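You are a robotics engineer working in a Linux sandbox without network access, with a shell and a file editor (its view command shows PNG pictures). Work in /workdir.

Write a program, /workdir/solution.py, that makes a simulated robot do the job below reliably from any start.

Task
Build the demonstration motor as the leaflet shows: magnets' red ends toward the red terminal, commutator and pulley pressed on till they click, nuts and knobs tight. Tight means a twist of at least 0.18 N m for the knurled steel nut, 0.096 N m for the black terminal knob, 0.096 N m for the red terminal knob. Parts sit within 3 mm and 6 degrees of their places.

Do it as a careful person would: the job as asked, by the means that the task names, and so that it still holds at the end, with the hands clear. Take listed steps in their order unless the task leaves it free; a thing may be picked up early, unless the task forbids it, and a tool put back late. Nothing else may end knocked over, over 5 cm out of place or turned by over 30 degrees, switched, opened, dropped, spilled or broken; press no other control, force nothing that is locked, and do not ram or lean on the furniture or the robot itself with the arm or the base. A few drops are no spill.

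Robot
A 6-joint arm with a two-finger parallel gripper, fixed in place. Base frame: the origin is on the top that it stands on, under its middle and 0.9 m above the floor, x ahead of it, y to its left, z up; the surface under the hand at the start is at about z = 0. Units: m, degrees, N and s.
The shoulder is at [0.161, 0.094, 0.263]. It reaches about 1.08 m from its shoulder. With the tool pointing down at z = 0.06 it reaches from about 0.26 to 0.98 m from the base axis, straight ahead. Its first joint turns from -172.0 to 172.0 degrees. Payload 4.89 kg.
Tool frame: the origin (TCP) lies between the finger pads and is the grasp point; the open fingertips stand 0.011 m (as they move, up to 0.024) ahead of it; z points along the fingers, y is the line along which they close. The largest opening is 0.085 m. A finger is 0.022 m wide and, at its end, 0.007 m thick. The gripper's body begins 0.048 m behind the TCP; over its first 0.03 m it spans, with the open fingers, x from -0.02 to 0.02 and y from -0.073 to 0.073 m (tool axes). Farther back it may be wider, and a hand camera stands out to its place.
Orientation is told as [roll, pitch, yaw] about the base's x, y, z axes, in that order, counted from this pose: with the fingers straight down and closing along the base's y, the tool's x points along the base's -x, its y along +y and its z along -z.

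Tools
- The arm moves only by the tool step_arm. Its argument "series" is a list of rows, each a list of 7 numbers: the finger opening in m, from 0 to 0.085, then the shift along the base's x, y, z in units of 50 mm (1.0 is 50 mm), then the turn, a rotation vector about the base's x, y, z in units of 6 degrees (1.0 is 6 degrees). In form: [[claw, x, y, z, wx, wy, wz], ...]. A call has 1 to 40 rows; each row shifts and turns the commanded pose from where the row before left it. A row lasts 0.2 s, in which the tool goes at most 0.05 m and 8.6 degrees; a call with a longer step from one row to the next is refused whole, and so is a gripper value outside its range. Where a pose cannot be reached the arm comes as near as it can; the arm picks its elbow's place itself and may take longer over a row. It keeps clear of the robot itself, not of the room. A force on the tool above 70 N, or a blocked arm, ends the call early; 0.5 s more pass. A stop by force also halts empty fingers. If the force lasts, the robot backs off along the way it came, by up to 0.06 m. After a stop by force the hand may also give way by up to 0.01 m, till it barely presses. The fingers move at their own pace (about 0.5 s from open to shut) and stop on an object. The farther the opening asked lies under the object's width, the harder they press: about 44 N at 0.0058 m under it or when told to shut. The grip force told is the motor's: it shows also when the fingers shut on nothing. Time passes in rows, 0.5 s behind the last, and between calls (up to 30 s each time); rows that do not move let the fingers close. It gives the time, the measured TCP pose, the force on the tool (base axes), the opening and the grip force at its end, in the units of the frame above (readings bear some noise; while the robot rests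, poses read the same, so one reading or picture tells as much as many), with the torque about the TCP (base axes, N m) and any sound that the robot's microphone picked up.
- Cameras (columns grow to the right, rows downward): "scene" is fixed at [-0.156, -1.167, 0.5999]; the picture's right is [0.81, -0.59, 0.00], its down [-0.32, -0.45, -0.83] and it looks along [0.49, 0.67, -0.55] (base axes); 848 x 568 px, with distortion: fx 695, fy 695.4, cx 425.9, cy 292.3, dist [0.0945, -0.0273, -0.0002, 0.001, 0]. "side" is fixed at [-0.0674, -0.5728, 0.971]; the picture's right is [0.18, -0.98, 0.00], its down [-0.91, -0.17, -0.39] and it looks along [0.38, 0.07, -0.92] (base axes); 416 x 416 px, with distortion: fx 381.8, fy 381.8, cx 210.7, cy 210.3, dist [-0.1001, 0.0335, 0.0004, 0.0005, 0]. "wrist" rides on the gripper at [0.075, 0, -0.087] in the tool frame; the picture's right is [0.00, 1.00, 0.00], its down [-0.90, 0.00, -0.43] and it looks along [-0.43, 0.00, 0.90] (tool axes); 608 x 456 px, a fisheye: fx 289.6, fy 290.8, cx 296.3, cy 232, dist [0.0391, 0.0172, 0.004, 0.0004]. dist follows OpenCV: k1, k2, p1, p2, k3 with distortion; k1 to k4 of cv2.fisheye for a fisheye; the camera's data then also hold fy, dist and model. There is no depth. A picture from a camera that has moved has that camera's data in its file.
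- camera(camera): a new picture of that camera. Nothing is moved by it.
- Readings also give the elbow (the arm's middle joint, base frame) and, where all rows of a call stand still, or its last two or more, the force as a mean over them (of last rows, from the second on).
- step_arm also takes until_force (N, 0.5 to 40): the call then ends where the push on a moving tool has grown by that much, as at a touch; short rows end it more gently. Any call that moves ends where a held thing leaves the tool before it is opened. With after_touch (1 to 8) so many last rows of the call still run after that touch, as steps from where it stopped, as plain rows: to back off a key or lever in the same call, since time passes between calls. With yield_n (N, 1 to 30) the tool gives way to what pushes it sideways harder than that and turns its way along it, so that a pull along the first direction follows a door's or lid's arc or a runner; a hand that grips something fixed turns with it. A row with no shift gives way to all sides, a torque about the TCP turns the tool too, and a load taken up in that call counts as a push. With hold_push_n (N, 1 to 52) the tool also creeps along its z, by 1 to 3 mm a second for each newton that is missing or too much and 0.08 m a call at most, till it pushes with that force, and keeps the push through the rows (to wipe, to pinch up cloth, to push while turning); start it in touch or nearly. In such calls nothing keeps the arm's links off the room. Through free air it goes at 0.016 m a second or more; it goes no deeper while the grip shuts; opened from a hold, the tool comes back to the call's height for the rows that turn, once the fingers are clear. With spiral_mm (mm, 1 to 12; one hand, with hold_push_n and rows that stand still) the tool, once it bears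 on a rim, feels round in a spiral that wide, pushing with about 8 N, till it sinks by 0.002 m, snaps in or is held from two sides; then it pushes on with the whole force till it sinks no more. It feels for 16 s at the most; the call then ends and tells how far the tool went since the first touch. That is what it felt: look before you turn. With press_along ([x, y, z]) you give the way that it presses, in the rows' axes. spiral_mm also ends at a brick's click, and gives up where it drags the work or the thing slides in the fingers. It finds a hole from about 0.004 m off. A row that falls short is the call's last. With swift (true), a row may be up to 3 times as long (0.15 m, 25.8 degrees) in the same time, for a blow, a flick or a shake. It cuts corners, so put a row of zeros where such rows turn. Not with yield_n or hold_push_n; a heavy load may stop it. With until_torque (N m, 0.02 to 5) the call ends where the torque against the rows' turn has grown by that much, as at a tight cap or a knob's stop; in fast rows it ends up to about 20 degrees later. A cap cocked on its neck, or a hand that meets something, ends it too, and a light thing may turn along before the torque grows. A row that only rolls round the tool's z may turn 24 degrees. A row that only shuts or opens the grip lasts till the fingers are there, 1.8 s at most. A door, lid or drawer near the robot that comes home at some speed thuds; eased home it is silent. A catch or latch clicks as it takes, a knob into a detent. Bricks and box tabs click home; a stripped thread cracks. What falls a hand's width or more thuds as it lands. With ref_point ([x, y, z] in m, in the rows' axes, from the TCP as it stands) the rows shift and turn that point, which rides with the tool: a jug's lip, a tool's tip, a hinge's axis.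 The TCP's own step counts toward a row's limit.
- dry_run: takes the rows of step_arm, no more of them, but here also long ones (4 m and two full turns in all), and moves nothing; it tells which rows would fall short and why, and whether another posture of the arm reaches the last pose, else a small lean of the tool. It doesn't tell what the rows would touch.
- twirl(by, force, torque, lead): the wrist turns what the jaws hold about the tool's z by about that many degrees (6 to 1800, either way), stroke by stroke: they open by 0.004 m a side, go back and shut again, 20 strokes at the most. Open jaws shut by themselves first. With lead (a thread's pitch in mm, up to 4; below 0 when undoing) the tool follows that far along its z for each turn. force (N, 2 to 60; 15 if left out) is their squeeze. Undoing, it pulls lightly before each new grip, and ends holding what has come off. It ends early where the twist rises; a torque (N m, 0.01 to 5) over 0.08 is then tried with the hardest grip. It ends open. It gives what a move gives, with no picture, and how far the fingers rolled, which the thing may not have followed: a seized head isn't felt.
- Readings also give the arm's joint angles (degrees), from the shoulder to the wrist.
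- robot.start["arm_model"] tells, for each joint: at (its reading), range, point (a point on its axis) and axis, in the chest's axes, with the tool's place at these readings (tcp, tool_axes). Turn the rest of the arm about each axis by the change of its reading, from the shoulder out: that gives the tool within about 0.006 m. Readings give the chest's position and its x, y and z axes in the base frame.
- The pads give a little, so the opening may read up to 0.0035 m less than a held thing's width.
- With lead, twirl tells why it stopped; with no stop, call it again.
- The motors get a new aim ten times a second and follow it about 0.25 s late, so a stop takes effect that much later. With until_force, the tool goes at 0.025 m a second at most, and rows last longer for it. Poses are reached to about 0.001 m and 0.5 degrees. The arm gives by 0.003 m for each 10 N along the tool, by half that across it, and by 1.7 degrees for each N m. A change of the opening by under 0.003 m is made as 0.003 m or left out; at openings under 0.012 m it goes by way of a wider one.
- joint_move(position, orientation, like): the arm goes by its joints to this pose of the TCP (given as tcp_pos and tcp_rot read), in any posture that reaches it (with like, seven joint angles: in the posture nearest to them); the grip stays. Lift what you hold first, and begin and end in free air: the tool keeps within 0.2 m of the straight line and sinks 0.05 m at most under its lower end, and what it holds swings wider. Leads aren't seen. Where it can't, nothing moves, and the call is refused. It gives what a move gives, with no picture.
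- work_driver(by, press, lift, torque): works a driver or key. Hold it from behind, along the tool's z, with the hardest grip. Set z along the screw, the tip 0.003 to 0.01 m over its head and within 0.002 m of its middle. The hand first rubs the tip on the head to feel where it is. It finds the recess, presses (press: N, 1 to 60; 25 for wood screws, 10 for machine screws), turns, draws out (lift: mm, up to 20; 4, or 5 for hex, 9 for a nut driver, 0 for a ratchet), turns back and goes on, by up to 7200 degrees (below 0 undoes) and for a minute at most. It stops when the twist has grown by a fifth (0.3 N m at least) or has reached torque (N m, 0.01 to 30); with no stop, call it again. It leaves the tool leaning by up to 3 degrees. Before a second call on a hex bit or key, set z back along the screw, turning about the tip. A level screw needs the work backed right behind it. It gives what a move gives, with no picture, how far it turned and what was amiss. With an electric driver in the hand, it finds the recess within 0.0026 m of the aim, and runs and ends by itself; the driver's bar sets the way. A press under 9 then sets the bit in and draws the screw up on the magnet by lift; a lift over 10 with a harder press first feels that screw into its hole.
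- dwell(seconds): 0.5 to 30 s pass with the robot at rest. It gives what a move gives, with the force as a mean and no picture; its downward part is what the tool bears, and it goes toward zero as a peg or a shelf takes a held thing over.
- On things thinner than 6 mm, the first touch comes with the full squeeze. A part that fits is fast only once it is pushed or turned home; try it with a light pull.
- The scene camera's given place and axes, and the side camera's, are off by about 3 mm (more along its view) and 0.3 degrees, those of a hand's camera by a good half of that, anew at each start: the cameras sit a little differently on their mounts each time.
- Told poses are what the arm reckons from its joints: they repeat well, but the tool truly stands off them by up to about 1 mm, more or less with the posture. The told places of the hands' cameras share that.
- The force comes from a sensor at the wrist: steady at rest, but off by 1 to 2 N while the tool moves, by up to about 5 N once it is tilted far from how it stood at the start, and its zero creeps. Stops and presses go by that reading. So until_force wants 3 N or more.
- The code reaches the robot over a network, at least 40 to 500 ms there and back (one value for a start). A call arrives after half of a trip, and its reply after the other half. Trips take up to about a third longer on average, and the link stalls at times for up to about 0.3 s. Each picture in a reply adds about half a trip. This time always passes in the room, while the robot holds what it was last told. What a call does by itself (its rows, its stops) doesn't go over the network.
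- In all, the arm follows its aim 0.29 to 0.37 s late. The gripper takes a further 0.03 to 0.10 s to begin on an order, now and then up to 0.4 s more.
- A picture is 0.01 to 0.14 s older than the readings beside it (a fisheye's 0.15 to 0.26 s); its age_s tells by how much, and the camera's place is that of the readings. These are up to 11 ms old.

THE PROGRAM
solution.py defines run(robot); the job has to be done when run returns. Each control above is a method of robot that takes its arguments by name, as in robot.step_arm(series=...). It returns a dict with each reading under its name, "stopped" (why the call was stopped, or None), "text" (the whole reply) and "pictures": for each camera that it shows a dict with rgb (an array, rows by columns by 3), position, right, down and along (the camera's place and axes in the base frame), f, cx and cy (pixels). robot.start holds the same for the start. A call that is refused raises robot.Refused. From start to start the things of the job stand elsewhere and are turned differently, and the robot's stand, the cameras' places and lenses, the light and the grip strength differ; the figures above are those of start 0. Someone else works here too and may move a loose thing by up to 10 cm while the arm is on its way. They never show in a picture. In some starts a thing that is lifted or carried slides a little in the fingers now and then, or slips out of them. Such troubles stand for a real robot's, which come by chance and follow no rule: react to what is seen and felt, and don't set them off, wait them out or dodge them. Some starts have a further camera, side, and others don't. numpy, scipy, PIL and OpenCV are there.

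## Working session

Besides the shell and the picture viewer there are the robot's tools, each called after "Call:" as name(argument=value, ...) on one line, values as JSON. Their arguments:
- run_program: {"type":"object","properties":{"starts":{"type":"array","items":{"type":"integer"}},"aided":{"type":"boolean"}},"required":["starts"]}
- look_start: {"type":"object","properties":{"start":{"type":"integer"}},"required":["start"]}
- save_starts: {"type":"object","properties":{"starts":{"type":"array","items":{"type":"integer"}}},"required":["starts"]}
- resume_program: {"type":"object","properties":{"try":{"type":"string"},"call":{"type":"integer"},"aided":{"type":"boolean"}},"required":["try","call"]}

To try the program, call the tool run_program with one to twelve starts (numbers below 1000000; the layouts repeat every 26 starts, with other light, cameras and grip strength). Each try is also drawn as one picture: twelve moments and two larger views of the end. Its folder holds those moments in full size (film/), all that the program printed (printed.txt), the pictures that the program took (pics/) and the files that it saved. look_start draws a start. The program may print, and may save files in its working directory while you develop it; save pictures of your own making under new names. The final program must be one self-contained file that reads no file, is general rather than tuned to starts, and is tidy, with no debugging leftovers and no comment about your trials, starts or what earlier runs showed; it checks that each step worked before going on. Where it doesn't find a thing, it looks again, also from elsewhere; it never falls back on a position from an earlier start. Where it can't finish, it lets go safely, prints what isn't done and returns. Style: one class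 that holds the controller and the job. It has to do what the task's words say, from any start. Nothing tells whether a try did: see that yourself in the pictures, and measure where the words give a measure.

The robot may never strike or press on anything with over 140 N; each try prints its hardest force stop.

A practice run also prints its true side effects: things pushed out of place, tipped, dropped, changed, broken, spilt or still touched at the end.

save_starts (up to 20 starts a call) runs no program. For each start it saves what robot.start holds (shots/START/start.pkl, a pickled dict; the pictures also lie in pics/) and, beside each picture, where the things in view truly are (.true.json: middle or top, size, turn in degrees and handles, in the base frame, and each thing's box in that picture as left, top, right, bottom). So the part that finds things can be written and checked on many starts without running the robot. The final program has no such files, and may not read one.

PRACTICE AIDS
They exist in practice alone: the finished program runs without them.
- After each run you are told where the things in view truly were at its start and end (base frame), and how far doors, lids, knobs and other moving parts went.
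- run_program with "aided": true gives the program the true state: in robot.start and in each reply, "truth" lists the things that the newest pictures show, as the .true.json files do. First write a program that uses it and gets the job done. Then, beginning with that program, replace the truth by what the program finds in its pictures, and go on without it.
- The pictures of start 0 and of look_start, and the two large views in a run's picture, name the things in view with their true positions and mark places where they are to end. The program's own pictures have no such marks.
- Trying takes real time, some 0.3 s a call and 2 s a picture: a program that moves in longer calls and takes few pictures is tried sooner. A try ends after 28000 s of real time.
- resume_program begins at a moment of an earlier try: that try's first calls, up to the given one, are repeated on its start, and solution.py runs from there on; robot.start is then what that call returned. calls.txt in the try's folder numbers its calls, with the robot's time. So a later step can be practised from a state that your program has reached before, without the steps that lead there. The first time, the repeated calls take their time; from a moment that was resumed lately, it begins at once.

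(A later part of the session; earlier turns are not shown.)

```bash
cd /workdir/dev; cat hdr.py p1_geom.py p2_models.py
```

```text
from collections import namedtuple
from functools import cached_property, lru_cache
from itertools import product

import cv2
import numpy as np
from scipy.spatial import ConvexHull
from scipy.spatial.transform import Rotation

MM = 0.001
UP = np.array([0.0, 0.0, 1.0])


# ---------------------------------------------------------------- poses

def frame(place=(0, 0, 0), turn=(0, 0, 0)):
    """4 x 4 pose from a place and a rotation vector in degrees."""
    pose = np.eye(4)
    pose[:3, :3] = cv2.Rodrigues(np.radians(np.asarray(turn, float)))[0]
    pose[:3, 3] = place
    return pose


def flat(x=0.0, y=0.0, z=0.0, yaw=0.0):
    return frame((x, y, z), (0, 0, yaw))


def inverse(pose):
    return np.linalg.inv(pose)


def apply(pose, points):
    return np.asarray(points, float) @ pose[:3, :3].T + pose[:3, 3]


def shifted(pose, by):
    moved = pose.copy()
    moved[..., :3, 3] += by
    return moved


def turned(pose, turn, about):
    """The pose turned by a rotation vector (degrees) about a point."""
    return frame(about, turn) @ frame(-np.asarray(about, float)) @ pose


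def tipped(axis):
    """The least turn that brings z onto this axis."""
    return frame(turn=unit(np.cross(UP, axis) + [1e-9, 0, 0]) * np.degrees(np.arccos(np.clip(axis[2], -1, 1))))


def turn_between(a, b):
    return Rotation.from_matrix(b[:3, :3] @ a[:3, :3].T).as_rotvec(degrees=True)


def yaw_of(pose):
    return np.degrees(np.arctan2(pose[1, 0], pose[0, 0]))


def tilt_of(pose):
    return np.degrees(np.arccos(np.clip(pose[2, 2], -1, 1)))


def wrapped(angle):
    return (angle + 180) % 360 - 180


def dot(a, b):
    return np.einsum("...i,...i", a, b)


def norm(v):
    return np.sqrt(dot(v, v))


def unit(v):
    return v / (norm(v)[..., None] + 1e-15)


def sphere(count):
    """Directions spread evenly over the sphere."""
    k = np.arange(count) + 0.5
    z = 1 - 2 * k / count
    a = k * np.pi * (3 - np.sqrt(5))
    return np.c_[np.sqrt(1 - z * z) * np.cos(a), np.sqrt(1 - z * z) * np.sin(a), z]


# ---------------------------------------------------------------- shapes (drawn in mm)

Prism = namedtuple("Prism", "outline low high paint cap pose")


def prism(outline, low, high, paint, cap=None, at=(0, 0, 0), turn=(0, 0, 0)):
    return Prism(np.asarray(outline, float) * MM, low * MM, high * MM, paint, cap or paint,
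                 frame(np.asarray(at) * MM, turn))


def rod(diameter, low, high, paint, sides=24, **where):
    a = np.arange(sides) * 2 * np.pi / sides
    return prism(np.c_[np.cos(a), np.sin(a)] * diameter / 2, low, high, paint, **where)


def block(length, width, low, high, paint, **where):
    corners = np.array([[1, 1], [-1, 1], [-1, -1], [1, -1]]) * [length / 2, width / 2]
    return prism(corners, low, high, paint, **where)


def spot(diameter, height, paint, facing=1, **where):
    """A round mark on a face that looks up (or down)."""
    low, high = sorted((height - 0.5 * facing, height + 0.1 * facing))
    return rod(diameter, low, high, paint, sides=16, **where)


def fence(length, width, wall, low, high, paint, at=(0, 0, 0), yaw=0.0):
    """Four walls round a pocket of this inner size."""
    place = flat(*at, yaw)
    walls = []
    for side in (1, -1):
        walls.append(block(wall, width + 2 * wall, low, high, paint, turn=(0, 0, yaw),
                           at=apply(place, (side * (length + wall) / 2, 0, 0))))
        walls.append(block(length + wall, wall, low, high - 0.05, paint, turn=(0, 0, yaw),
                           at=apply(place, (0, side * (width + wall) / 2, 0))))
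    return walls


class Solid:
    """Convex pieces, each given by its bounding planes."""

    def __init__(self, hulls):
        self.hulls = hulls
        self.planes = np.vstack(hulls)
        self.first_plane = np.cumsum([0] + [len(hull) for hull in hulls[:-1]])

    def piece_distances(self, points):
        return np.maximum.reduceat(points @ self.planes[:, :3].T + self.planes[:, 3], self.first_plane, axis=1)

    def distance(self, points):
        """Lower bound of each point's distance from the body; negative inside."""
        return self.piece_distances(points).min(1)

    def hides(self, points, eye, owner=None):
        """Which of the points the body hides from the eye; a point's own piece doesn't count."""
        if not len(points):
            return np.zeros(0, bool)
        height = points @ self.planes[:, :3].T + self.planes[:, 3] + 0.3 * MM
        climb = (eye - points) @ self.planes[:, :3].T
        crossing = -height / np.where(np.abs(climb) < 1e-9, 1e-9, climb)
        falling = climb <= -1e-9
        enter = np.maximum.reduceat(np.where(falling, crossing, 0.0), self.first_plane, axis=1)
        leave = np.minimum.reduceat(np.where(falling, 1.0, crossing), self.first_plane, axis=1)
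        through = np.maximum(enter, 0) < np.minimum(leave, 1)
        if owner is not None:
            through[np.arange(len(points)), owner] = False
        return through.any(1)


class Shape(Solid):
    """A rigid body made of prisms, with samples of its edges and of its painted faces."""

    def __init__(self, prisms, step=1.5):
        super().__init__([self.bounding_planes(p) for p in prisms])
        self.prisms = prisms
        self.corners = [apply(p.pose, [(*xy, z) for xy in p.outline for z in (p.low, p.high)]) for p in prisms]
        self.centres = np.array([corners.mean(0) for corners in self.corners])
        self.radii = np.array([norm(corners - corners.mean(0)).max() for corners in self.corners])
        self.edges = self.outer([self.edge_samples(p, step * MM) for p in prisms])
        self.faces = self.outer([self.face_samples(p, step * MM) for p in prisms])
        self.few_edges, self.few_faces = self.some(self.edges, 150), self.some(self.faces, 200)
        self.points = np.vstack(self.corners)
        self.probes = np.vstack([self.points, self.few_faces["point"]])
        self.low, self.high = self.points.min(0), self.points.max(0)
        self.middle = (self.low + self.high) / 2
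        self.radius = norm(self.points - self.middle).max()

    @staticmethod
    def bounding_planes(p):
        hull = ConvexHull(p.outline).equations
        normals = np.vstack([np.c_[hull[:, :2], np.zeros(len(hull))], UP, -UP]) @ p.pose[:3, :3].T
        return np.c_[normals, np.r_[hull[:, 2], -p.high, p.low] - normals @ p.pose[:3, 3]]

    @staticmethod
    def spread(length, step):
        count = max(1, int(round(length / step)))
        return (np.arange(count) + 0.5) / count

    @classmethod
    def edge_samples(cls, p, step):
        corners = np.c_[p.outline, np.zeros(len(p.outline))]
        sides = np.roll(corners, -1, 0) - corners
        outward = unit(np.cross(sides, UP))
        rows = []
        for i, (corner, side) in enumerate(zip(corners, sides)):
            for start, run, left, right in ((corner + p.high * UP, side, outward[i], UP),
                                            (corner + p.low * UP, side, outward[i], -UP),
                                            (corner + p.low * UP, (p.high - p.low) * UP, outward[i - 1], outward[i])):
                t = cls.spread(norm(run), step)
                rows += [np.r_[start + k * run, run / len(t), left, right] for k in t]
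        rows = np.array(rows)
        turn = p.pose[:3, :3].T
        return dict(point=apply(p.pose, rows[:, :3]), run=rows[:, 3:6] @ turn,
                    left=rows[:, 6:9] @ turn, right=rows[:, 9:] @ turn)

    @classmethod
    def face_samples(cls, p, step):
        corners = np.c_[p.outline, np.zeros(len(p.outline))]
        points, areas, paints = [], [], []
        heights = p.low + (p.high - p.low) * cls.spread(p.high - p.low, step)
        for corner, side in zip(corners, np.roll(corners, -1, 0) - corners):
            t = cls.spread(norm(side), step)
            points += [corner + k * side + z * UP for k in t for z in heights]
            count = len(t) * len(heights)
            areas += [np.cross(side, UP) * (p.high - p.low) / count] * count
            paints += [p.paint] * count
        low, size = p.outline.min(0), np.ptp(p.outline, axis=0)
        contour = (p.outline / MM).astype(np.float32)
        grid = [low + size * (a, b) for a in cls.spread(size[0], step) for b in cls.spread(size[1], step)]
        grid = [g for g in grid if cv2.pointPolygonTest(contour, tuple(g / MM), False) > 0]
        for z, facing in ((p.high, 1), (p.low, -1)):
            points += [np.r_[g, z] for g in grid]
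            areas += [facing * UP * cv2.contourArea(contour) * MM * MM / len(grid)] * len(grid)
            paints += [p.cap] * len(grid)
        return dict(point=apply(p.pose, points), area=np.array(areas) @ p.pose[:3, :3].T, paint=np.array(paints))

    def outer(self, samples):
        """Joins the prisms' samples and drops those that lie inside another prism."""
        owner = np.concatenate([np.full(len(s["point"]), i) for i, s in enumerate(samples)])
        joined = {key: np.concatenate([s[key] for s in samples]) for key in samples[0]}
        depth = self.piece_distances(joined["point"])
        depth[np.arange(len(owner)), owner] = 1
        keep = depth.min(1) > -0.02 * MM
        return {key: value[keep] for key, value in dict(joined, owner=owner).items()}

    @staticmethod
    def some(samples, count):
        picked = np.random.default_rng(0).permutation(len(samples["point"]))[:count]
        return {key: value[picked] for key, value in samples.items()}

    def drawn_edges(self, eye):
        """Indices of the edge samples that show as an outline or a crease from the eye."""
        e = self.edges
        sight = eye - e["point"]
        left, right = dot(sight, e["left"]) > 0, dot(sight, e["right"]) > 0
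        sharp = dot(e["left"], e["right"]) < 0.85
        drawn = np.flatnonzero((left != right) | (sharp & left & right))
        return drawn[~self.hides(e["point"][drawn], eye, e["owner"][drawn])]

    def shown_faces(self, eye):
        """Indices of the face samples that show from the eye."""
        f = self.faces
        facing = np.flatnonzero(dot(eye - f["point"], f["area"]) > 0)
        return facing[~self.hides(f["point"][facing], eye, f["owner"][facing])]


# ---------------------------------------------------------------- the kit and the bench (mm)

TABLE, WOOD, PAPER, GREEN, BRASS, YELLOW, COPPER, RED, BLUE, IRON, STEEL, WHITE, CREAM, DARK, ANY = range(15)

PLATE = 20.0
BRUSH_ANGLE = 50.0
BRUSH_PLACES = [side * 58 * np.array([np.cos(np.radians(BRUSH_ANGLE)), np.sin(np.radians(BRUSH_ANGLE))])
                for side in (1, -1)]


def base_prisms():
    """The base: x runs toward the red terminal, y away from the terminals."""
    prisms = [block(229, 135, 5, PLATE, GREEN), rod(26.2, PLATE - 1, PLATE + 6.2, GREEN), spot(20.8, PLATE + 6.2, GREEN)]
    for side, brush_place in zip((1, -1), BRUSH_PLACES):
        prisms += fence(17.6, 39.4, 2.2, PLATE - 1, PLATE + 6.2, GREEN, at=(side * 29, 0, 0))
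        prisms += fence(56.6, 25.5, 2.2, PLATE - 1, PLATE + 22.2, GREEN, at=(side * 74, 0, 0))
        prisms += fence(19.4, 19.4, 2.2, PLATE - 1, PLATE + 10.2, GREEN, at=(*brush_place, 0), yaw=BRUSH_ANGLE)
        prisms += [block(57.7, 26.7, PLATE - 1, PLATE + 18, GREEN, at=(side * 74, 0, 0)),
                   rod(5.6, PLATE - 1, PLATE + 101.5, STEEL, sides=12, at=(0, side * 52, 0)),
                   rod(13.4, PLATE - 1, PLATE + 7.8, BRASS, at=(side * 96, -48, 0)),
                   rod(4, PLATE, PLATE + 19.7, BRASS, sides=12, at=(side * 96, -48, 0)),
                   block(14, 14, PLATE - 1, PLATE + 0.1, RED if side > 0 else DARK, at=(side * 76, -54, 0))]
    return prisms


def shoe_prisms():
    hollow = [(-8 + 4 * (1 - (y / 13) ** 2), y) for y in np.linspace(13, -13, 7)]
    return [prism([(8, -18), (8, 18), (-8, 18)] + hollow + [(-8, -18)], 0, 46, IRON)]


ALONG_X, ALONG_Y, ALONG_Z = np.eye(3)
HALF_TURNS = {"x": (180, 0, 0), "y": (0, 180, 0), "z": (0, 0, 180)}


class Kind:
    """A sort of thing. Its frame has the origin in the middle of its underside and z up as it is meant to stand.

    paints: those that give it away in a picture.
    same: the half turns that leave it looking the same; "round" for any turn about z.
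    pinches: (width, point between the fingers, line along which they close; None for any line round z).
    """

    def __init__(self, name, prisms, paints, same=(), pinches=(), count=1, step=1.5):
        self.name, self.paints, self.count = name, paints, count
        self.shape = Shape(prisms, step)
        self.pinches = [(width * MM, np.array(point) * MM, line) for width, point, line in pinches]
        self.round = "round" in same
        half_turns = {axis: turned(np.eye(4), turn, self.shape.middle) for axis, turn in HALF_TURNS.items()}
        self.flips = [np.eye(4)] + [half_turns[axis] for axis in same if axis in half_turns]
        self.lookalikes = [np.eye(4)]
        for flip in half_turns.values():
            if all(self.angle_between(flip, other) > 90 for other in self.lookalikes):
                self.lookalikes.append(flip)
        faces = self.shape.faces
        painted = np.isin(faces["paint"], paints)
        self.heart = np.average(faces["point"][painted], 0, norm(faces["area"][painted]))
        self.girth = np.median(faces["point"][painted].std(0))

    @cached_property
    def rests(self):
        """The poses in which it can lie on a level top, each with its middle over the origin; upright first."""
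        shape = self.shape
        volumes = [cv2.contourArea((p.outline / MM).astype(np.float32)) * (p.high - p.low) for p in shape.prisms]
        weight, faces = np.average(shape.centres, 0, volumes), ConvexHull(shape.points).equations
        feet = weight - (faces[:, :3] @ weight + faces[:, 3])[:, None] * faces[:, :3]
        stable = faces[(feet @ faces[:, :3].T + faces[:, 3]).max(1) < 0.005 * MM]
        ups = [UP]
        for up in -stable[np.argsort(stable[:, 2]), :3]:
            up = np.array([norm(up[:2]), 0, up[2]]) if self.round else up
            alike = [flip[:3, :3] @ up for flip in self.flips]
            if all(abs(a[2] - b[2]) > 0.1 if self.round else a @ b < 0.97 for a in alike for b in ups):
                ups.append(up)
        poses = [inverse(tipped(up)) @ frame(-shape.middle) for up in ups]
        return [shifted(pose, -UP * apply(pose, shape.points)[:, 2].min()) for pose in poses]

    def tilt(self, pose):
        return min(tilt_of(pose @ flip) for flip in self.flips)

    def angle_between(self, a, b):
        """The least turn, in degrees, that makes the thing at one pose look as at the other."""
        turns = [a[:3, :3].T @ b[:3, :3] @ flip[:3, :3] for flip in self.flips]
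        return np.degrees(np.arccos(np.clip(max(t[2, 2] if self.round else (t.trace() - 1) / 2 for t in turns), -1, 1)))


def knob_kind(name, paint):
    return Kind(name, [rod(20, 0, 17, paint), spot(6, 0, DARK, facing=-1)], [paint], ["round"], [(20, (0, 0, 11), None)])


BASE = Kind("base", base_prisms(), [GREEN], step=3)
LEAFLET = Kind("leaflet", [block(424, 3, 0, 297, PAPER, at=(0, 1.5, 0), turn=(-29, 0, 0))], [PAPER], count=2, step=8)
PLAIN_TRAY = Kind("tray", [block(131, 279, 0, 9, WOOD), rod(16, 8, 25, WOOD, at=(36, 106, 0)),
                           spot(8, 25, DARK, at=(36, 106, 0))], [WOOD], step=4)
FITTED_TRAY = Kind("tray with holders",
                   [block(131, 279, 0, 9, WOOD), rod(20, 8, 17, WOOD, at=(-37.6, -55, 0)), spot(13, 17, DARK, at=(-37.6, -55, 0))]
                   + [wall for y in (7.5, 62.5) for wall in fence(19, 19, 2, 8, 19, WOOD, at=(-37.8, y, 0))]
                   + [block(32, 8, 8, 18, WOOD, at=(38, y, 0)) for y in (-28, 28)], [WOOD], step=4)
RACK = Kind("rack", [block(105, 250, 0, 18, WOOD)]
            + [block(34 if x * y > 1000 else 18, 39, 17, 44, ANY, at=(x, y, 0)) for x in (-26, 26) for y in (-93, -31, 31, 93)],
            [WOOD], step=4)
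PEDESTAL = Kind("pedestal", [block(290, 365, 0, 104, DARK, at=(25, -38, 0))], [DARK], step=30)

CUP = Kind("bearing cup", [rod(17.7, 0, 20, BRASS), spot(8, 20, BRASS)], [BRASS], ["round"], [(17.7, (0, 0, 14), None)])
SHOE = Kind("pole shoe", shoe_prisms(), [IRON], ["x"],
            [(36, (0, 0, z), ALONG_Y) for z in (34, 23, 12)] + [(16, (0, 0, z), ALONG_X) for z in (34, 12)]
            + [(46, (0, 0, 23), ALONG_Z)], count=2)
MAGNET = Kind("bar magnet", [block(27.5, 21.8, 0, 16, paint, at=(x, 0, 0)) for x, paint in ((13.75, RED), (-13.75, BLUE))],
              [RED, BLUE], ["x"],
              [(22, (x, 0, 11), ALONG_Y) for x in (0, -12, 12)] + [(55, (0, 0, 8), ALONG_X), (16, (0, 0, 8), ALONG_Z)], count=2)
ROTOR = Kind("rotor", [rod(6, 0, 118, STEEL, sides=12), rod(40.4, 24.5, 40, COPPER), rod(32.2, 20.5, 44.5, COPPER),
                       rod(12, 40, 47.5, WHITE)], [COPPER], ["round"],
             [(6, (0, 0, z), None) for z in (104, 80, 60)] + [(40.4, (0, 0, 32), None)])
COMMUTATOR = Kind("commutator", [rod(22, 0, 16, COPPER), spot(18.6, 16, WHITE), spot(8.6, 16.1, DARK), spot(8, 0, DARK, facing=-1)],
                  [COPPER, WHITE], ["round"], [(21.6, (0, 0, 10), None)])
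BRUSH = Kind("brush holder", [block(16, 16, 0, 67, DARK), block(38.8, 5.8, 57, 62, BRASS, at=(-19.4, 0, 0)),
                              block(8, 5, 57, 62, IRON, at=(-42, 0, 0)), rod(7, 66, 69, BRASS, sides=12)], [DARK], [],
             [(16, (0, 0, z), ALONG_Y) for z in (56, 36)] + [(16, (0, 0, 30), ALONG_X)], count=2)
PILLAR = Kind("pillar", [rod(16.1, 0, 78, CREAM), spot(7.5, 78, DARK), spot(7.5, 0, DARK, facing=-1)], [CREAM], ["round", "x"],
              [(15.7, (0, 0, z), None) for z in (66, 39, 12)], count=2)
BRIDGE = Kind("bridge", [block(24, 128, 0, 8, STEEL)]
              + [spot(size, z, DARK, facing=1 if z else -1, at=(0, y, 0))
                 for size, y in ((12.5, 0), (7, 52), (7, -52)) for z in (8, 0)], [STEEL], ["x", "y", "z"],
              [(24, (0, y, 5), ALONG_X) for y in (0, -20, 20)] + [(8, (0, 20, 4), ALONG_Z)])
BUSH = Kind("flanged bush", [rod(19.8, 7, 18, BRASS), rod(12, 0, 7.5, BRASS), spot(7.6, 18, BRASS), spot(6.5, 0, BRASS, facing=-1)],
            [BRASS], ["round"], [(19.7, (0, 0, 14), None)])
NUT = Kind("knurled nut", [rod(26, 4, 13.5, STEEL), rod(14, 0, 4.5, STEEL), spot(7.2, 13.5, DARK), spot(7.2, 0, DARK, facing=-1)],
           [STEEL, IRON], ["round"], [(25.3, (0, 0, 9), None), (13.5, (0, 0, 6.7), ALONG_Z)], count=2)
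PULLEY = Kind("pulley", [rod(35.2, 16.6, 20, YELLOW), rod(35.2, 10.2, 13.6, YELLOW), rod(33, 11, 19, DARK), rod(17.5, 0, 11, DARK)],
              [YELLOW], ["round"], [(35.5, (0, 0, 15), None), (20, (0, 0, 10), ALONG_Z)])
RED_KNOB = knob_kind("red knob", RED)
BLACK_KNOB = knob_kind("black knob", DARK)
PARTS = [BRIDGE, MAGNET, ROTOR, BRUSH, PILLAR, SHOE, PULLEY, NUT, COMMUTATOR, RED_KNOB, BLACK_KNOB, BUSH, CUP]


class Thing:
    """A thing of some kind, or a bare shape, at a pose in the robot's frame."""

    def __init__(self, what, pose):
        self.kind, self.shape = (what, what.shape) if isinstance(what, Kind) else (None, what)
        self.pose, self.doubtful = pose, False

    @property
    def middle(self):
        return apply(self.pose, self.shape.middle)

    def depth_of(self, points):
        """How far inside the thing each point lies; negative outside."""
        return -self.shape.distance(apply(inverse(self.pose), points))


# ---------------------------------------------------------------- the hand

HAND_DOWN = np.diag([-1.0, 1.0, -1.0, 1.0])
CAMERA = frame((0.0751, 0, -0.0868), (0, -25.48, 0)) @ flat(yaw=90)
FULLY_OPEN = 0.085


def tip_reach(opening):
    """How far the fingertips stand ahead of the TCP at this opening."""
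    return np.sqrt(0.0571 ** 2 - (opening / 2 - 0.0049) ** 2) - 0.0325


@lru_cache(maxsize=None)
def hand_shape(opening_mm, whole=True):
    """The fingers in the tool frame; if whole, with the camera and the last link of the arm."""
    inner, tip = opening_mm / 2, tip_reach(opening_mm * MM) / MM
    wide, back = 60 + 0.12 * opening_mm, -66 - 0.15 * opening_mm
    finger = [([(inner, tip), (inner, tip - 38), (inner + 7, tip - 38), (inner + 7, tip)], 11),
              ([(inner + 6, tip - 4), (inner + 6, tip - 44), (inner + 13.5, tip - 44), (inner + 13.5, tip - 4)], 9),
              ([(inner + 2, tip - 36), (inner + 2, tip - 50), (inner + 32, tip - 50), (inner + 32, tip - 42),
                (inner + 13.5, tip - 35)], 14),
              ([(inner + 2, tip - 40), (5, -80), (20, -86), (inner + 14, tip - 40)], 20),
              ([(inner + 20, tip - 45), (25, -90), (wide, back - 18), (wide + 2, back), (inner + 33, tip - 45)], 14)]
    prisms = [prism((np.array(outline) * [side, 1])[::side], -half, half, DARK, turn=[120 / 3 ** 0.5] * 3)
              for outline, half in finger for side in (1, -1)]
    prisms.append(block(40, 50, -80, -50, DARK))
    if whole:
        prisms += [rod(77, -160, -80, DARK), rod(88, -295, -159, DARK), block(21, 34, -118, -82, DARK, at=(-45.5, 0, 0)),
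                   block(36, 32, -114, -78, DARK, at=(79, 0, 0)), block(30, 20, -128, -98, DARK, at=(50, 0, 0))]
    return Shape(prisms, step=5)
```

```bash
cd /workdir/dev; cat p3_vision.py p4_arm.py
```

```text
# ---------------------------------------------------------------- pictures

TABLE_COLOUR = np.array([170.0, 152.0, 126.0])
SHADE_LOW, SHADE_STEP, SHADE_BINS = np.array([2.3, -0.9, -1.9]), np.array([0.15, 0.025, 0.025]), (26, 112, 120)

# For each paint, blobs of (share, three mean tones, their three spreads) once the picture is balanced.
PAINTS = {
    TABLE: [(0.90, 5.01, 0.11, -0.18, 0.16, 0.020, 0.025), (0.10, 4.67, 0.12, -0.20, 0.19, 0.022, 0.026)],
    WOOD: [(0.51, 4.87, 0.28, -0.42, 0.19, 0.023, 0.041), (0.49, 4.56, 0.31, -0.48, 0.23, 0.027, 0.038)],
    PAPER: [(1.00, 4.98, 0.08, -0.10, 0.21, 0.018, 0.023)],
    GREEN: [(0.89, 4.14, -0.34, -0.18, 0.30, 0.056, 0.032), (0.11, 4.41, -0.16, -0.16, 0.27, 0.109, 0.046)],
    BRASS: [(0.73, 4.24, 0.34, -1.12, 0.20, 0.029, 0.146), (0.16, 3.77, 0.53, -1.32, 0.18, 0.088, 0.189),
            (0.11, 5.24, 0.14, -0.79, 0.17, 0.073, 0.245)],
    YELLOW: [(0.82, 4.60, 0.35, -1.42, 0.15, 0.021, 0.129), (0.18, 4.95, 0.28, -0.89, 0.12, 0.026, 0.077)],
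    COPPER: [(0.54, 4.10, 0.76, -0.70, 0.25, 0.045, 0.067), (0.25, 4.15, 0.59, -0.51, 0.47, 0.101, 0.103),
             (0.21, 4.12, 0.35, -0.22, 0.28, 0.115, 0.093)],
    RED: [(0.45, 4.32, 1.13, -0.12, 0.18, 0.099, 0.044), (0.37, 4.88, 0.57, -0.06, 0.28, 0.254, 0.028),
          (0.17, 3.65, 1.04, -0.25, 0.19, 0.179, 0.095)],
    BLUE: [(0.81, 4.40, -0.26, 0.50, 0.34, 0.099, 0.081), (0.19, 5.10, -0.02, 0.14, 0.24, 0.035, 0.066)],
    IRON: [(0.62, 3.80, 0.10, -0.15, 0.33, 0.036, 0.046), (0.30, 4.44, 0.04, -0.00, 0.30, 0.028, 0.035),
           (0.08, 3.85, 0.27, -0.36, 0.17, 0.041, 0.078)],
    STEEL: [(0.75, 5.06, 0.06, -0.04, 0.19, 0.020, 0.023), (0.16, 5.48, 0.03, -0.02, 0.15, 0.021, 0.025),
            (0.09, 4.46, 0.21, -0.29, 0.18, 0.092, 0.122)],
    WHITE: [(0.66, 5.32, 0.10, -0.17, 0.14, 0.023, 0.026), (0.34, 5.04, 0.13, -0.19, 0.19, 0.026, 0.024)],
    CREAM: [(0.82, 4.84, 0.14, -0.25, 0.19, 0.024, 0.032), (0.18, 4.53, 0.18, -0.30, 0.19, 0.027, 0.037)],
    DARK: [(0.77, 3.49, 0.19, -0.20, 0.29, 0.066, 0.099), (0.23, 3.88, 0.06, -0.04, 0.33, 0.031, 0.039)],
}


def tones(rgb):
    """Brightness, and red and blue against green, all as logarithms."""
    logs = np.log(rgb + 10.0)
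    return np.stack([logs.mean(-1), logs[..., 0] - logs[..., 1], logs[..., 2] - logs[..., 1]], -1)


@lru_cache(maxsize=None)
def paint_table():
    """For each paint and shade: from -1, surely another paint, to 1, surely this one."""
    shades = SHADE_LOW + SHADE_STEP * (np.indices(SHADE_BINS).reshape(3, -1).T + 0.5)
    density = np.full((ANY, len(shades)), 1e-3)
    for paint, blobs in PAINTS.items():
        for share, *blob in blobs:
            middle, spread = np.array(blob[:3]), np.array(blob[3:])
            offness = (((shades - middle) / spread) ** 2).sum(1)
            density[paint] += share / 15.75 / spread.prod() * (1 + offness / 10) ** -6.5
    common = np.full(ANY, 0.02)
    common[[TABLE, WOOD, GREEN, PAPER]] = 0.45, 0.2, 0.1, 0.05
    odds = density / (common @ density + 0.01 - common[:, None] * density)
    return np.vstack([np.clip(np.log(odds) / 2.5, -1, 1), np.zeros(len(shades))]).astype(np.float32)


class View:
    """A picture with its camera. With the fingers' opening it is one of the hand's camera, and tells the tool's pose."""

    def __init__(self, picture, opening=None):
        self.told = frame(picture["position"])
        self.told[:3, :3] = Rotation.from_matrix(np.array([picture[k] for k in ("right", "down", "along")]).T).as_matrix()
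        self.tool, self.opening = self.told @ inverse(CAMERA), opening
        self.smooth = cv2.GaussianBlur(picture["rgb"].astype(np.float32), (0, 0), 0.6)
        self.focal = np.array([picture["f"], picture.get("fy", picture["f"])])
        self.centre = np.array([picture["cx"], picture["cy"]])
        self.lens = np.r_[picture.get("dist", []), np.zeros(5)]
        self.fisheye = picture.get("model") == "fisheye"
        self.size = np.array(self.smooth.shape[1::-1])
        self.shade = None
        self.mount(np.zeros(6))
        self.lit = np.zeros(self.size[::-1], np.uint8)
        self.lit[3:-3, 3:-3] = 1
        if self.fisheye:
            self.lit *= norm(np.indices(self.size).T - self.centre) < 1.06 * self.focal[0]
        self.clear = self.lit.copy()
        if opening is not None:
            for piece in hand_shape(round(opening / MM), False).corners:
                outline = cv2.convexHull(self.project(apply(self.tool, piece)).astype(np.int32))
                cv2.fillConvexPoly(self.clear, outline, 0)
                cv2.polylines(self.clear, [outline], True, 0, 11)

    def mount(self, offset):
        """Sets how the camera sits off its told place: a shift and a turn (radians) in its own axes."""
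        pose = self.told @ frame(offset[:3], np.degrees(offset[3:]))
        self.eye, self.axes = pose[:3, 3], pose[:3, :3]

    def project(self, points):
        seen = (points - self.eye) @ self.axes
        x, y, z, k = seen[..., 0], seen[..., 1], seen[..., 2], self.lens
        if self.fisheye:
            radius = np.sqrt(x * x + y * y) + 1e-12
            angle = np.arctan2(radius, z)
            square = angle * angle
            scale = angle / radius * (1 + square * (k[0] + square * (k[1] + square * (k[2] + square * k[3]))))
            x, y = x * scale, y * scale
        else:
            x, y = (np.clip(v / np.maximum(z, 1e-6), -1.2, 1.2) for v in (x, y))
            square = x * x + y * y
            scale = 1 + square * (k[0] + square * (k[1] + square * k[4])) + 2 * (k[2] * y + k[3] * x)
            x, y = x * scale + k[3] * square, y * scale + k[2] * square
        return np.stack([x * self.focal[0] + self.centre[0], y * self.focal[1] + self.centre[1]], -1)

    def pixel(self, spots):
        """Index of the pixels at these spots; spots outside fall on the border, which is never clear."""
        column, row = (np.clip(spots[..., k] + 0.5, 0, self.size[k] - 1).astype(int) for k in (0, 1))
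        return row, column

    def sees(self, points):
        return self.clear[self.pixel(self.project(points))] > 0

    def balance(self, table):
        """Sorts the pixels into shades, given the colour that the table has for this camera."""
        rgb = self.smooth * (TABLE_COLOUR / table).astype(np.float32)
        first = tones(rgb[::4, ::4]) - tones(TABLE_COLOUR)
        bare = (norm(first[..., 1:]) < 0.05) & (self.clear[::4, ::4] > 0)
        if bare.mean() > 0.03:
            usual = np.percentile(first[bare, 0], 70)
            weight = bare * np.exp(3 * np.minimum(first[..., 0] - usual, 0))
            total, weight = (cv2.GaussianBlur(layer, (0, 0), 9) for layer in (weight * (first[..., 0] - usual), weight))
            light = cv2.resize(usual + total / (weight + 0.01), self.size, interpolation=cv2.INTER_LINEAR)
            rgb = rgb * np.exp(-light[..., None])
        bins = ((tones(rgb) - SHADE_LOW) / SHADE_STEP).astype(int)
        self.shade = np.ravel_multi_index(np.moveaxis(bins, -1, 0), SHADE_BINS, mode="clip").astype(np.int32)
        self.balanced = rgb

    def blockers(self, things, middle, radius):
        """The pieces of these things that may stand between the eye and a ball."""
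        sight, hulls = middle - self.eye, []
        for thing in things:
            centres = apply(thing.pose, thing.shape.centres) - self.eye
            along = np.clip(centres @ sight / (sight @ sight), 0, 1)
            near = np.flatnonzero(norm(centres - along[:, None] * sight) < thing.shape.radii + radius)
            hulls += [thing.shape.hulls[k] @ inverse(thing.pose) for k in near]
        return Solid(hulls) if hulls else None

    @cached_property
    def slopes(self):
        """Each pixel's structure tensor, on a scale where 1 is a plain edge."""
        dx, dy = (cv2.Sobel(self.smooth, -1, *order, scale=1 / 8) for order in ((1, 0), (0, 1)))
        plain = 7 + 0.1 * self.smooth.mean(-1, keepdims=True)
        return np.stack([dot(a, b) for a, b in ((dx, dx), (dx, dy), (dy, dy))], -1) / plain ** 2

    def edges_at(self, spots, normals):
        """How plain an edge with this normal lies at each spot (0 to 1)."""
        xx, xy, yy = np.moveaxis(self.slopes[self.pixel(spots)], -1, 0)
        x, y = np.moveaxis(normals, -1, 0)
        across = np.clip(xx * x * x + 2 * xy * x * y + yy * y * y, 0, xx + yy)
        return np.clip(np.sqrt(across) - np.sqrt(xx + yy - across), 0, 1)

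    def edges_near(self, spots, normals, reach):
        """For each spot: how far along its normal the likeliest edge lies, and how plain it is (0 to 1)."""
        steps = np.arange(-reach - 1, reach + 1.01, 0.5)
        line = (spots[:, None] + steps[:, None] * normals[:, None]).astype(np.float32)
        profile = cv2.remap(self.smooth, line[..., 0], line[..., 1], cv2.INTER_CUBIC, borderMode=cv2.BORDER_REPLICATE)
        slope = norm(profile[:, 2:] - profile[:, :-2])
        before, here, after, steps = slope[:, :-2], slope[:, 1:-1], slope[:, 2:], steps[2:-2]
        merit = ((here >= before) & (here > after)) * np.sqrt(here) * np.exp(-(steps / reach) ** 2)
        best = np.arange(len(spots)), merit.argmax(1)
        bend = np.minimum((before - 2 * here + after)[best], -1e-6)
        offset = steps[best[1]] + np.clip(0.25 * (before - after)[best] / bend, -0.25, 0.25)
        contrast = (here[best] - 2.5) / (5 + 0.1 * profile.mean((1, 2)))
        return offset, np.clip(contrast, 0, 1) * (merit[best] > 0)


class Sighting:
    """One thing in one picture, with whatever may hide it."""

    def __init__(self, thing, view, others=(), held=False):
        self.shape, self.view = thing.shape, view
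        self.usable = view.lit if held else view.clear
        fingers = [Thing(hand_shape(round(view.opening / MM), False), view.tool)] if held else []
        self.blockers = view.blockers([*others, *fingers], thing.middle, thing.shape.radius + 5 * MM)

    def open_to_view(self, points):
        spots = self.view.project(points)
        seen = self.usable[self.view.pixel(spots)] > 0
        if self.blockers:
            seen[seen] = ~self.blockers.hides(points[seen], self.view.eye)
        return seen, spots[seen]

    def share(self, pose):
        """How much of the thing nothing else hides."""
        return self.open_to_view(apply(pose, self.shape.few_faces["point"][:60]))[0].mean()

    def edges(self, pose, reach):
        """The visible edge samples: place, normal in the picture, length in pixels, offset found, plainness."""
        drawn = self.shape.drawn_edges(apply(inverse(pose), self.view.eye))
        points = apply(pose, self.shape.edges["point"][drawn])
        seen, spots = self.open_to_view(points)
        if not seen.any():
            return None
        points = points[seen]
        run = self.view.project(points + self.shape.edges["run"][drawn[seen]] @ pose[:3, :3].T) - spots
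        normals = unit(run)[:, ::-1] * [1, -1]
        return points, normals, np.minimum(norm(run), 4), *self.view.edges_near(spots, normals, reach)

    def scan(self, pose, poses):
        """A quick measure, for many poses near one, of how plain the edges are where each would put them."""
        found = self.edges(pose, 2.0)
        if found is None:
            return np.zeros(len(poses))
        points, normals, length = (values[::1 + len(values) // 200] for values in found[:3])
        moved = apply(inverse(pose), points) @ poses[:, :3, :3].transpose(0, 2, 1) + poses[:, None, :3, 3]
        return self.view.edges_at(self.view.project(moved), normals) @ length / length.sum()

    def snugness(self, pose):
        """The share of the visible edges that lie right on edges of the picture."""
        found = self.edges(pose, 2.0)
        if found is None:
            return 0.0
        _, _, length, offset, plain = found
        return length @ (plain * np.exp(-(offset / 0.6) ** 2)) / length.sum()

    def match(self, pose):
        """Sums over the visible edges (length, length borne out) and faces (area, area of the right paint)."""
        found = self.edges(pose, 2.0)
        if found is None:
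            return np.zeros(4)
        _, _, length, offset, plain = found
        faces, eye = self.shape.faces, apply(inverse(pose), self.view.eye)
        shown = self.shape.shown_faces(eye)
        seen, spots = self.open_to_view(apply(pose, faces["point"][shown]))
        shown = shown[seen]
        sight = eye - faces["point"][shown]
        area = dot(sight, faces["area"][shown]) / norm(sight) ** 3 * self.view.focal.prod()
        paint = paint_table()[faces["paint"][shown], self.view.shade[self.view.pixel(spots)]]
        return np.array([length.sum(), length @ (plain * np.exp(-(offset / 1.2) ** 2)), area.sum(), area @ paint])


class Outline:
    """A shape's edges just as one picture shows them, to follow the thing closely in later pictures."""

    def __init__(self, sighting, pose):
        shape, eye = sighting.shape, apply(inverse(pose), sighting.view.eye)
        self.middle, self.radius = shape.middle, shape.radius
        drawn = shape.drawn_edges(eye)
        drawn = drawn[sighting.open_to_view(apply(pose, shape.edges["point"][drawn]))[0]]
        points, normals, _, offset, plain = sighting.edges(pose, 2.0)
        aside = unit(np.cross(shape.edges["point"][drawn] - eye, shape.edges["run"][drawn]))
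        pixels = dot(sighting.view.project(points + MM * aside @ pose[:3, :3].T) - sighting.view.project(points), normals)
        keep = (plain > 0.3) & (np.abs(pixels) > 0.2)
        self.edges = dict(point=shape.edges["point"][drawn][keep] + MM * aside[keep] * (offset / pixels)[keep, None],
                          run=shape.edges["run"][drawn][keep])

    def drawn_edges(self, eye):
        return np.arange(len(self.edges["point"]))


def likeness(sightings, pose):
    """How well the pictures bear out the edges (0 to 1) and the paint (-1 to 1) of a thing at this pose."""
    length, borne_out, area, painted = sum((s.match(pose) for s in sightings), np.zeros(4))
    return borne_out / (length + 10), painted / (area + 10)


def fit_edges(sightings, pose, spread, reaches, axes=np.eye(3), mount=None, hinge=None):
    """Moves the pose till the shape's edges lie on those in the pictures.

    spread: how far it may be off along (mm) and about (degrees) the given axes. reaches: how many pixels far each
    round looks. With mount, the camera's own offset is found too and written into it. The shape turns about its
    middle, or about its point hinge.
    """
    if not sightings:
        return pose
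    hinge = sightings[0].shape.middle if hinge is None else hinge
    pivot, start = apply(pose, hinge), pose
    scale = np.r_[np.multiply(spread[:3], MM), np.radians(spread[3:]), np.repeat([2 * MM, 0.005], 3) * (mount is not None)]
    state = np.zeros(12)
    if mount is not None:
        state[6:] = mount / scale[6:]
    for reach in reaches:
        rows, offsets, weights = [], [], []
        for sighting in sightings:
            found, view = sighting.edges(pose, reach), sighting.view
            if found is None:
                continue
            points, normals, length, offset, plain = found
            spots = view.project(points + np.vstack([np.zeros(3), 1e-5 * np.eye(3)])[:, None])
            slope = dot(spots[1:] - spots[0], normals).T / 1e-5
            rows.append(np.c_[slope @ axes, np.cross(points - apply(pose, hinge), slope) @ axes,
                              -slope @ view.axes, -np.cross(points - view.eye, slope) @ view.axes] * scale)
            offsets.append(offset)
            weights.append(length * plain / 3)
        if not rows:
            break
        rows, offsets, weights = np.vstack(rows), np.concatenate(offsets), np.concatenate(weights)
        step = np.zeros(12)
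        for tolerance in (0.8 * reach, 0.5 * reach, 0.3 * reach, 0.3 * reach):
            trust = weights / (1 + ((offsets - rows @ step) / tolerance) ** 2)
            step = np.linalg.solve(rows.T @ (rows * trust[:, None]) + np.eye(12), rows.T @ (trust * offsets) - state)
        state += step
        change = state * scale
        pose = shifted(turned(start, np.degrees(axes @ change[3:6]), pivot), axes @ change[:3])
        if mount is not None:
            mount[:] = change[6:]
            for sighting in sightings:
                sighting.view.mount(mount)
    return pose


# ---------------------------------------------------------------- the arm

def thinned(points, cell):
    return points[np.unique(np.floor(points / cell).astype(int), axis=0, return_index=True)[1]]


@lru_cache(maxsize=None)
def hand_probes(opening_mm):
    """Points on the fingers and, fewer, on the rest of the hand."""
    shape = hand_shape(opening_mm)
    points = np.vstack([shape.edges["point"], shape.faces["point"]])
    fingers = points[:, 2] > -0.04
    return thinned(points[fingers], 4 * MM), thinned(points[~fingers], 11 * MM)


class Posture:
    """The arm with its elbow up, for one tool pose or many. Its leeway, roughly in m, is negative past a limit."""

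    SHOULDER = np.array([0.06, 0.0, 0.263])
    UPPER, FORE, SIDE, LINK, TOOL = 0.425, 0.392, 0.134, 0.1, 0.242
    MAST = np.array([-0.1, -0.18])
    MAST_GAPS = np.array([0.117, 0.1, 0.086, 0.088, 0.104, 0.09, 0.15])

    def __init__(self, tool):
        x, z = tool[..., :3, 0], tool[..., :3, 2]
        wrist = tool[..., :3, 3] - self.TOOL * z - self.SHOULDER
        radius = np.maximum(norm(wrist[..., :2]), self.SIDE)
        swing = np.arctan2(wrist[..., 1], wrist[..., 0]) - np.arcsin(self.SIDE / radius)
        ahead = np.stack([np.cos(swing), np.sin(swing), 0 * swing], -1)
        left = np.cross(UP, ahead)
        link = unit(np.cross(z, left))
        end = wrist - self.LINK * link - self.SIDE * left
        span = norm(end)
        cosine = (span ** 2 + self.UPPER ** 2 - self.FORE ** 2) / (2 * span * self.UPPER)
        lift = np.arctan2(dot(end, ahead), end[..., 2]) - np.arccos(np.clip(cosine, -1, 1))
        elbow = self.UPPER * (np.sin(lift)[..., None] * ahead + np.cos(lift)[..., None] * UP)
        self.swing = np.degrees(swing)
        self.roll = np.degrees(np.arctan2(dot(np.cross(x, link), z), -dot(x, link)))
        forearm = [end + k * (elbow - end) for k in np.linspace(0, 1, 6)]
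        gaps = norm((np.stack(forearm + [elbow + self.SIDE * left], -2) + self.SHOULDER)[..., :2] - self.MAST)
        self.leeway = np.min([self.UPPER + self.FORE - 0.003 - span, span - 0.17, radius - 0.23, (gaps - self.MAST_GAPS).min(-1),
                              0.002 * (170 - np.abs(self.roll)), 0.2 * (0.9 - np.abs(dot(z, left)))], 0)
        self.links = np.stack(forearm[:3] + [end + k * left for k in (0.07, self.SIDE)]
                              + [wrist - self.LINK * link / 2], -2) + self.SHOULDER


def lean_of(tools):
    return np.degrees(np.arccos(np.clip(-tools[..., 2, 2], -1, 1)))


def polar(tool):
    """A tool pose as bearing, radius and height about the arm's column, and as heading and lean against that bearing."""
    offset = tool[:3, 3] - Posture.SHOULDER * [1, 1, 0]
    bearing = np.degrees(np.arctan2(offset[1], offset[0]))
    local = flat(yaw=-bearing) @ tool
    return np.r_[bearing, norm(offset[:2]), offset[2], yaw_of(inverse(tipped(-local[:3, 2])) @ local @ HAND_DOWN), -local[:2, 2]]


def from_polar(bearing, radius, height, heading, *lean):
    tip = tipped(np.r_[lean, np.sqrt(1 - dot(lean, lean))])
    return flat(*Posture.SHOULDER[:2], height, bearing) @ flat(radius) @ tip @ flat(yaw=heading) @ HAND_DOWN


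def arc(start, goal, detour=()):
    """Tool poses, a row apart, that swing from start to goal, by way of any (share of the way, radius, height)."""
    first, last = polar(start), polar(goal)
    unwound = first[3] - np.diff(Posture(np.array([start, goal])).roll)[0]
    last[3] = unwound + wrapped(last[3] - unwound)
    stations = [first] + [first + share * (last - first) for share, _, _ in detour] + [last]
    for station, (_, radius, height) in zip(stations[1:], detour):
        station[1:3] = radius, height
    poses = [start]
    for a, b in zip(stations, stations[1:]):
        way = b - a
        length = norm(np.r_[np.radians(way[0]) * max(a[1], b[1]), way[1:3]])
        count = int(max(length / 0.04, np.hypot(way[0] + way[3], 75 * norm(way[4:])) / 8)) + 1
        poses += [from_polar(*(a + way * (k + 1) / count)) for k in range(count)]
    return np.array(poses)


# ---------------------------------------------------------------- free space

class Terrain:
    """The height of the things on the bench over a square round a point."""

    MARGINS = (1.5 * MM, 4 * MM, 8 * MM, 14 * MM)

    def __init__(self, things, centre, half=0.3, cell=MM):
        self.cell, self.corner, self.size = cell, np.asarray(centre[:2]) - half, int(2 * half / cell)
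        self.heights = np.zeros((self.size, self.size), np.float32)
        self.grown = {}
        for thing in things:
            for corners, hull in zip(thing.shape.corners, thing.shape.hulls):
                self.add(apply(thing.pose, corners), hull @ inverse(thing.pose))

    def add(self, corners, hull):
        cells = (corners[:, :2] - self.corner) / self.cell
        low, high = (np.clip(bound, 0, self.size).astype(int) for bound in (cells.min(0), cells.max(0) + 2))
        if (high <= low).any():
            return
        x, y = (self.corner[k] + self.cell * np.arange(low[k], high[k]) for k in (0, 1))
        top, bottom = np.full((len(x), len(y)), 1.0), np.full((len(x), len(y)), -1.0)
        for a, b, c, d in hull:
            level = -(a * x[:, None] + b * y + d - 0.4 * self.cell * np.hypot(a, b)) / (c if abs(c) > 1e-6 else 1e-6)
            top, bottom = (np.minimum(top, level), bottom) if c > -1e-6 else (top, np.maximum(bottom, level))
        patch = self.heights[low[0]:high[0], low[1]:high[1]]
        np.maximum(patch, np.where(top >= bottom, top, 0), out=patch, casting="unsafe")

    def under(self, points, margin=0.0):
        """The greatest height within margin of each point; for a negative margin, the least."""
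        reach = int(round(margin / self.cell))
        if reach not in self.grown:
            disc = cv2.getStructuringElement(cv2.MORPH_ELLIPSE, (2 * abs(reach) + 1,) * 2)
            self.grown[reach] = (cv2.dilate if reach > 0 else cv2.erode)(self.heights, disc)
        cells = np.clip((points[..., :2] - self.corner) / self.cell + 0.5, 0, self.size - 1).astype(int)
        return self.grown[reach][cells[..., 0], cells[..., 1]]

    def headroom(self, poses, points, margin):
        """For each pose, how far the lowest of the points that ride on it stays above the terrain."""
        placed = points @ poses[:, :3, :3].transpose(0, 2, 1) + poses[:, None, :3, 3]
        return (placed[..., 2] - self.under(placed, margin)).min(1)

    def clears(self, posture):
        """Whether the arm's wrist and forearm stay off the terrain."""
        return (posture.links[..., 2] - self.under(posture.links, 0.06)).min(-1) > 0.06

    def room(self, tools, openings, best=3):
        """For each tool pose: 0 where the hand would touch something, up to best where it has ample room."""
        grade = np.zeros(len(tools), int)
        alive = np.arange(len(tools))
        for level in range(best):
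            for which, above in enumerate((1.5 * MM, 3 * MM)):
                for opening in openings:
                    probes = hand_probes(round(opening / MM))[which]
                    alive = alive[self.headroom(tools[alive], probes, self.MARGINS[level + which]) > above]
            grade[alive] += 1
        return grade


Grasps = namedtuple("Grasps", "tool width family cost skew")


@lru_cache(maxsize=None)
def grasps_of(kind):
    """Ways to take a part, as tool poses in its own frame. All of one family come to the same hold: they differ by
    the part's roundness, or by a skew of the pads against flat faces, which the part follows as the fingers shut."""
    rows = []
    for number, (width, point, line) in enumerate(kind.pinches):
        hand = hand_shape(round(width / MM) + 4)
        spins = [flat(yaw=yaw) for yaw in (range(0, 360, 10) if kind.round else [0])]
        for y, pitch, bite in product([ALONG_Y] if line is None else [line, -line], np.arange(0, 360, 7.5), (3, 5, 7, 11)):
            z = frame(turn=y * pitch)[:3, :3] @ (ALONG_X if abs(y[2]) > 0.5 else -UP)
            if kind.round and line is not None and pitch:
                continue
            tool = np.eye(4)
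            tool[:3] = np.c_[np.cross(y, z), y, z, point + z * (bite * MM - tip_reach(width))]
            if hand.distance(apply(inverse(tool), kind.shape.probes)).min() > MM:
                family, cost = len(rows), 0.7 * number + 8 / bite
                rows += [(spin @ tool, width, family, cost, 0) for spin in spins]
                rows += [(turned(tool, tool[:3, 0] * skew, point), width, family, cost + 3 + 0.3 * abs(skew), skew)
                         for skew in ((-12, -6, 6, 12) if kind is BRIDGE else ())]
    return Grasps(*map(np.array, zip(*rows)))
```

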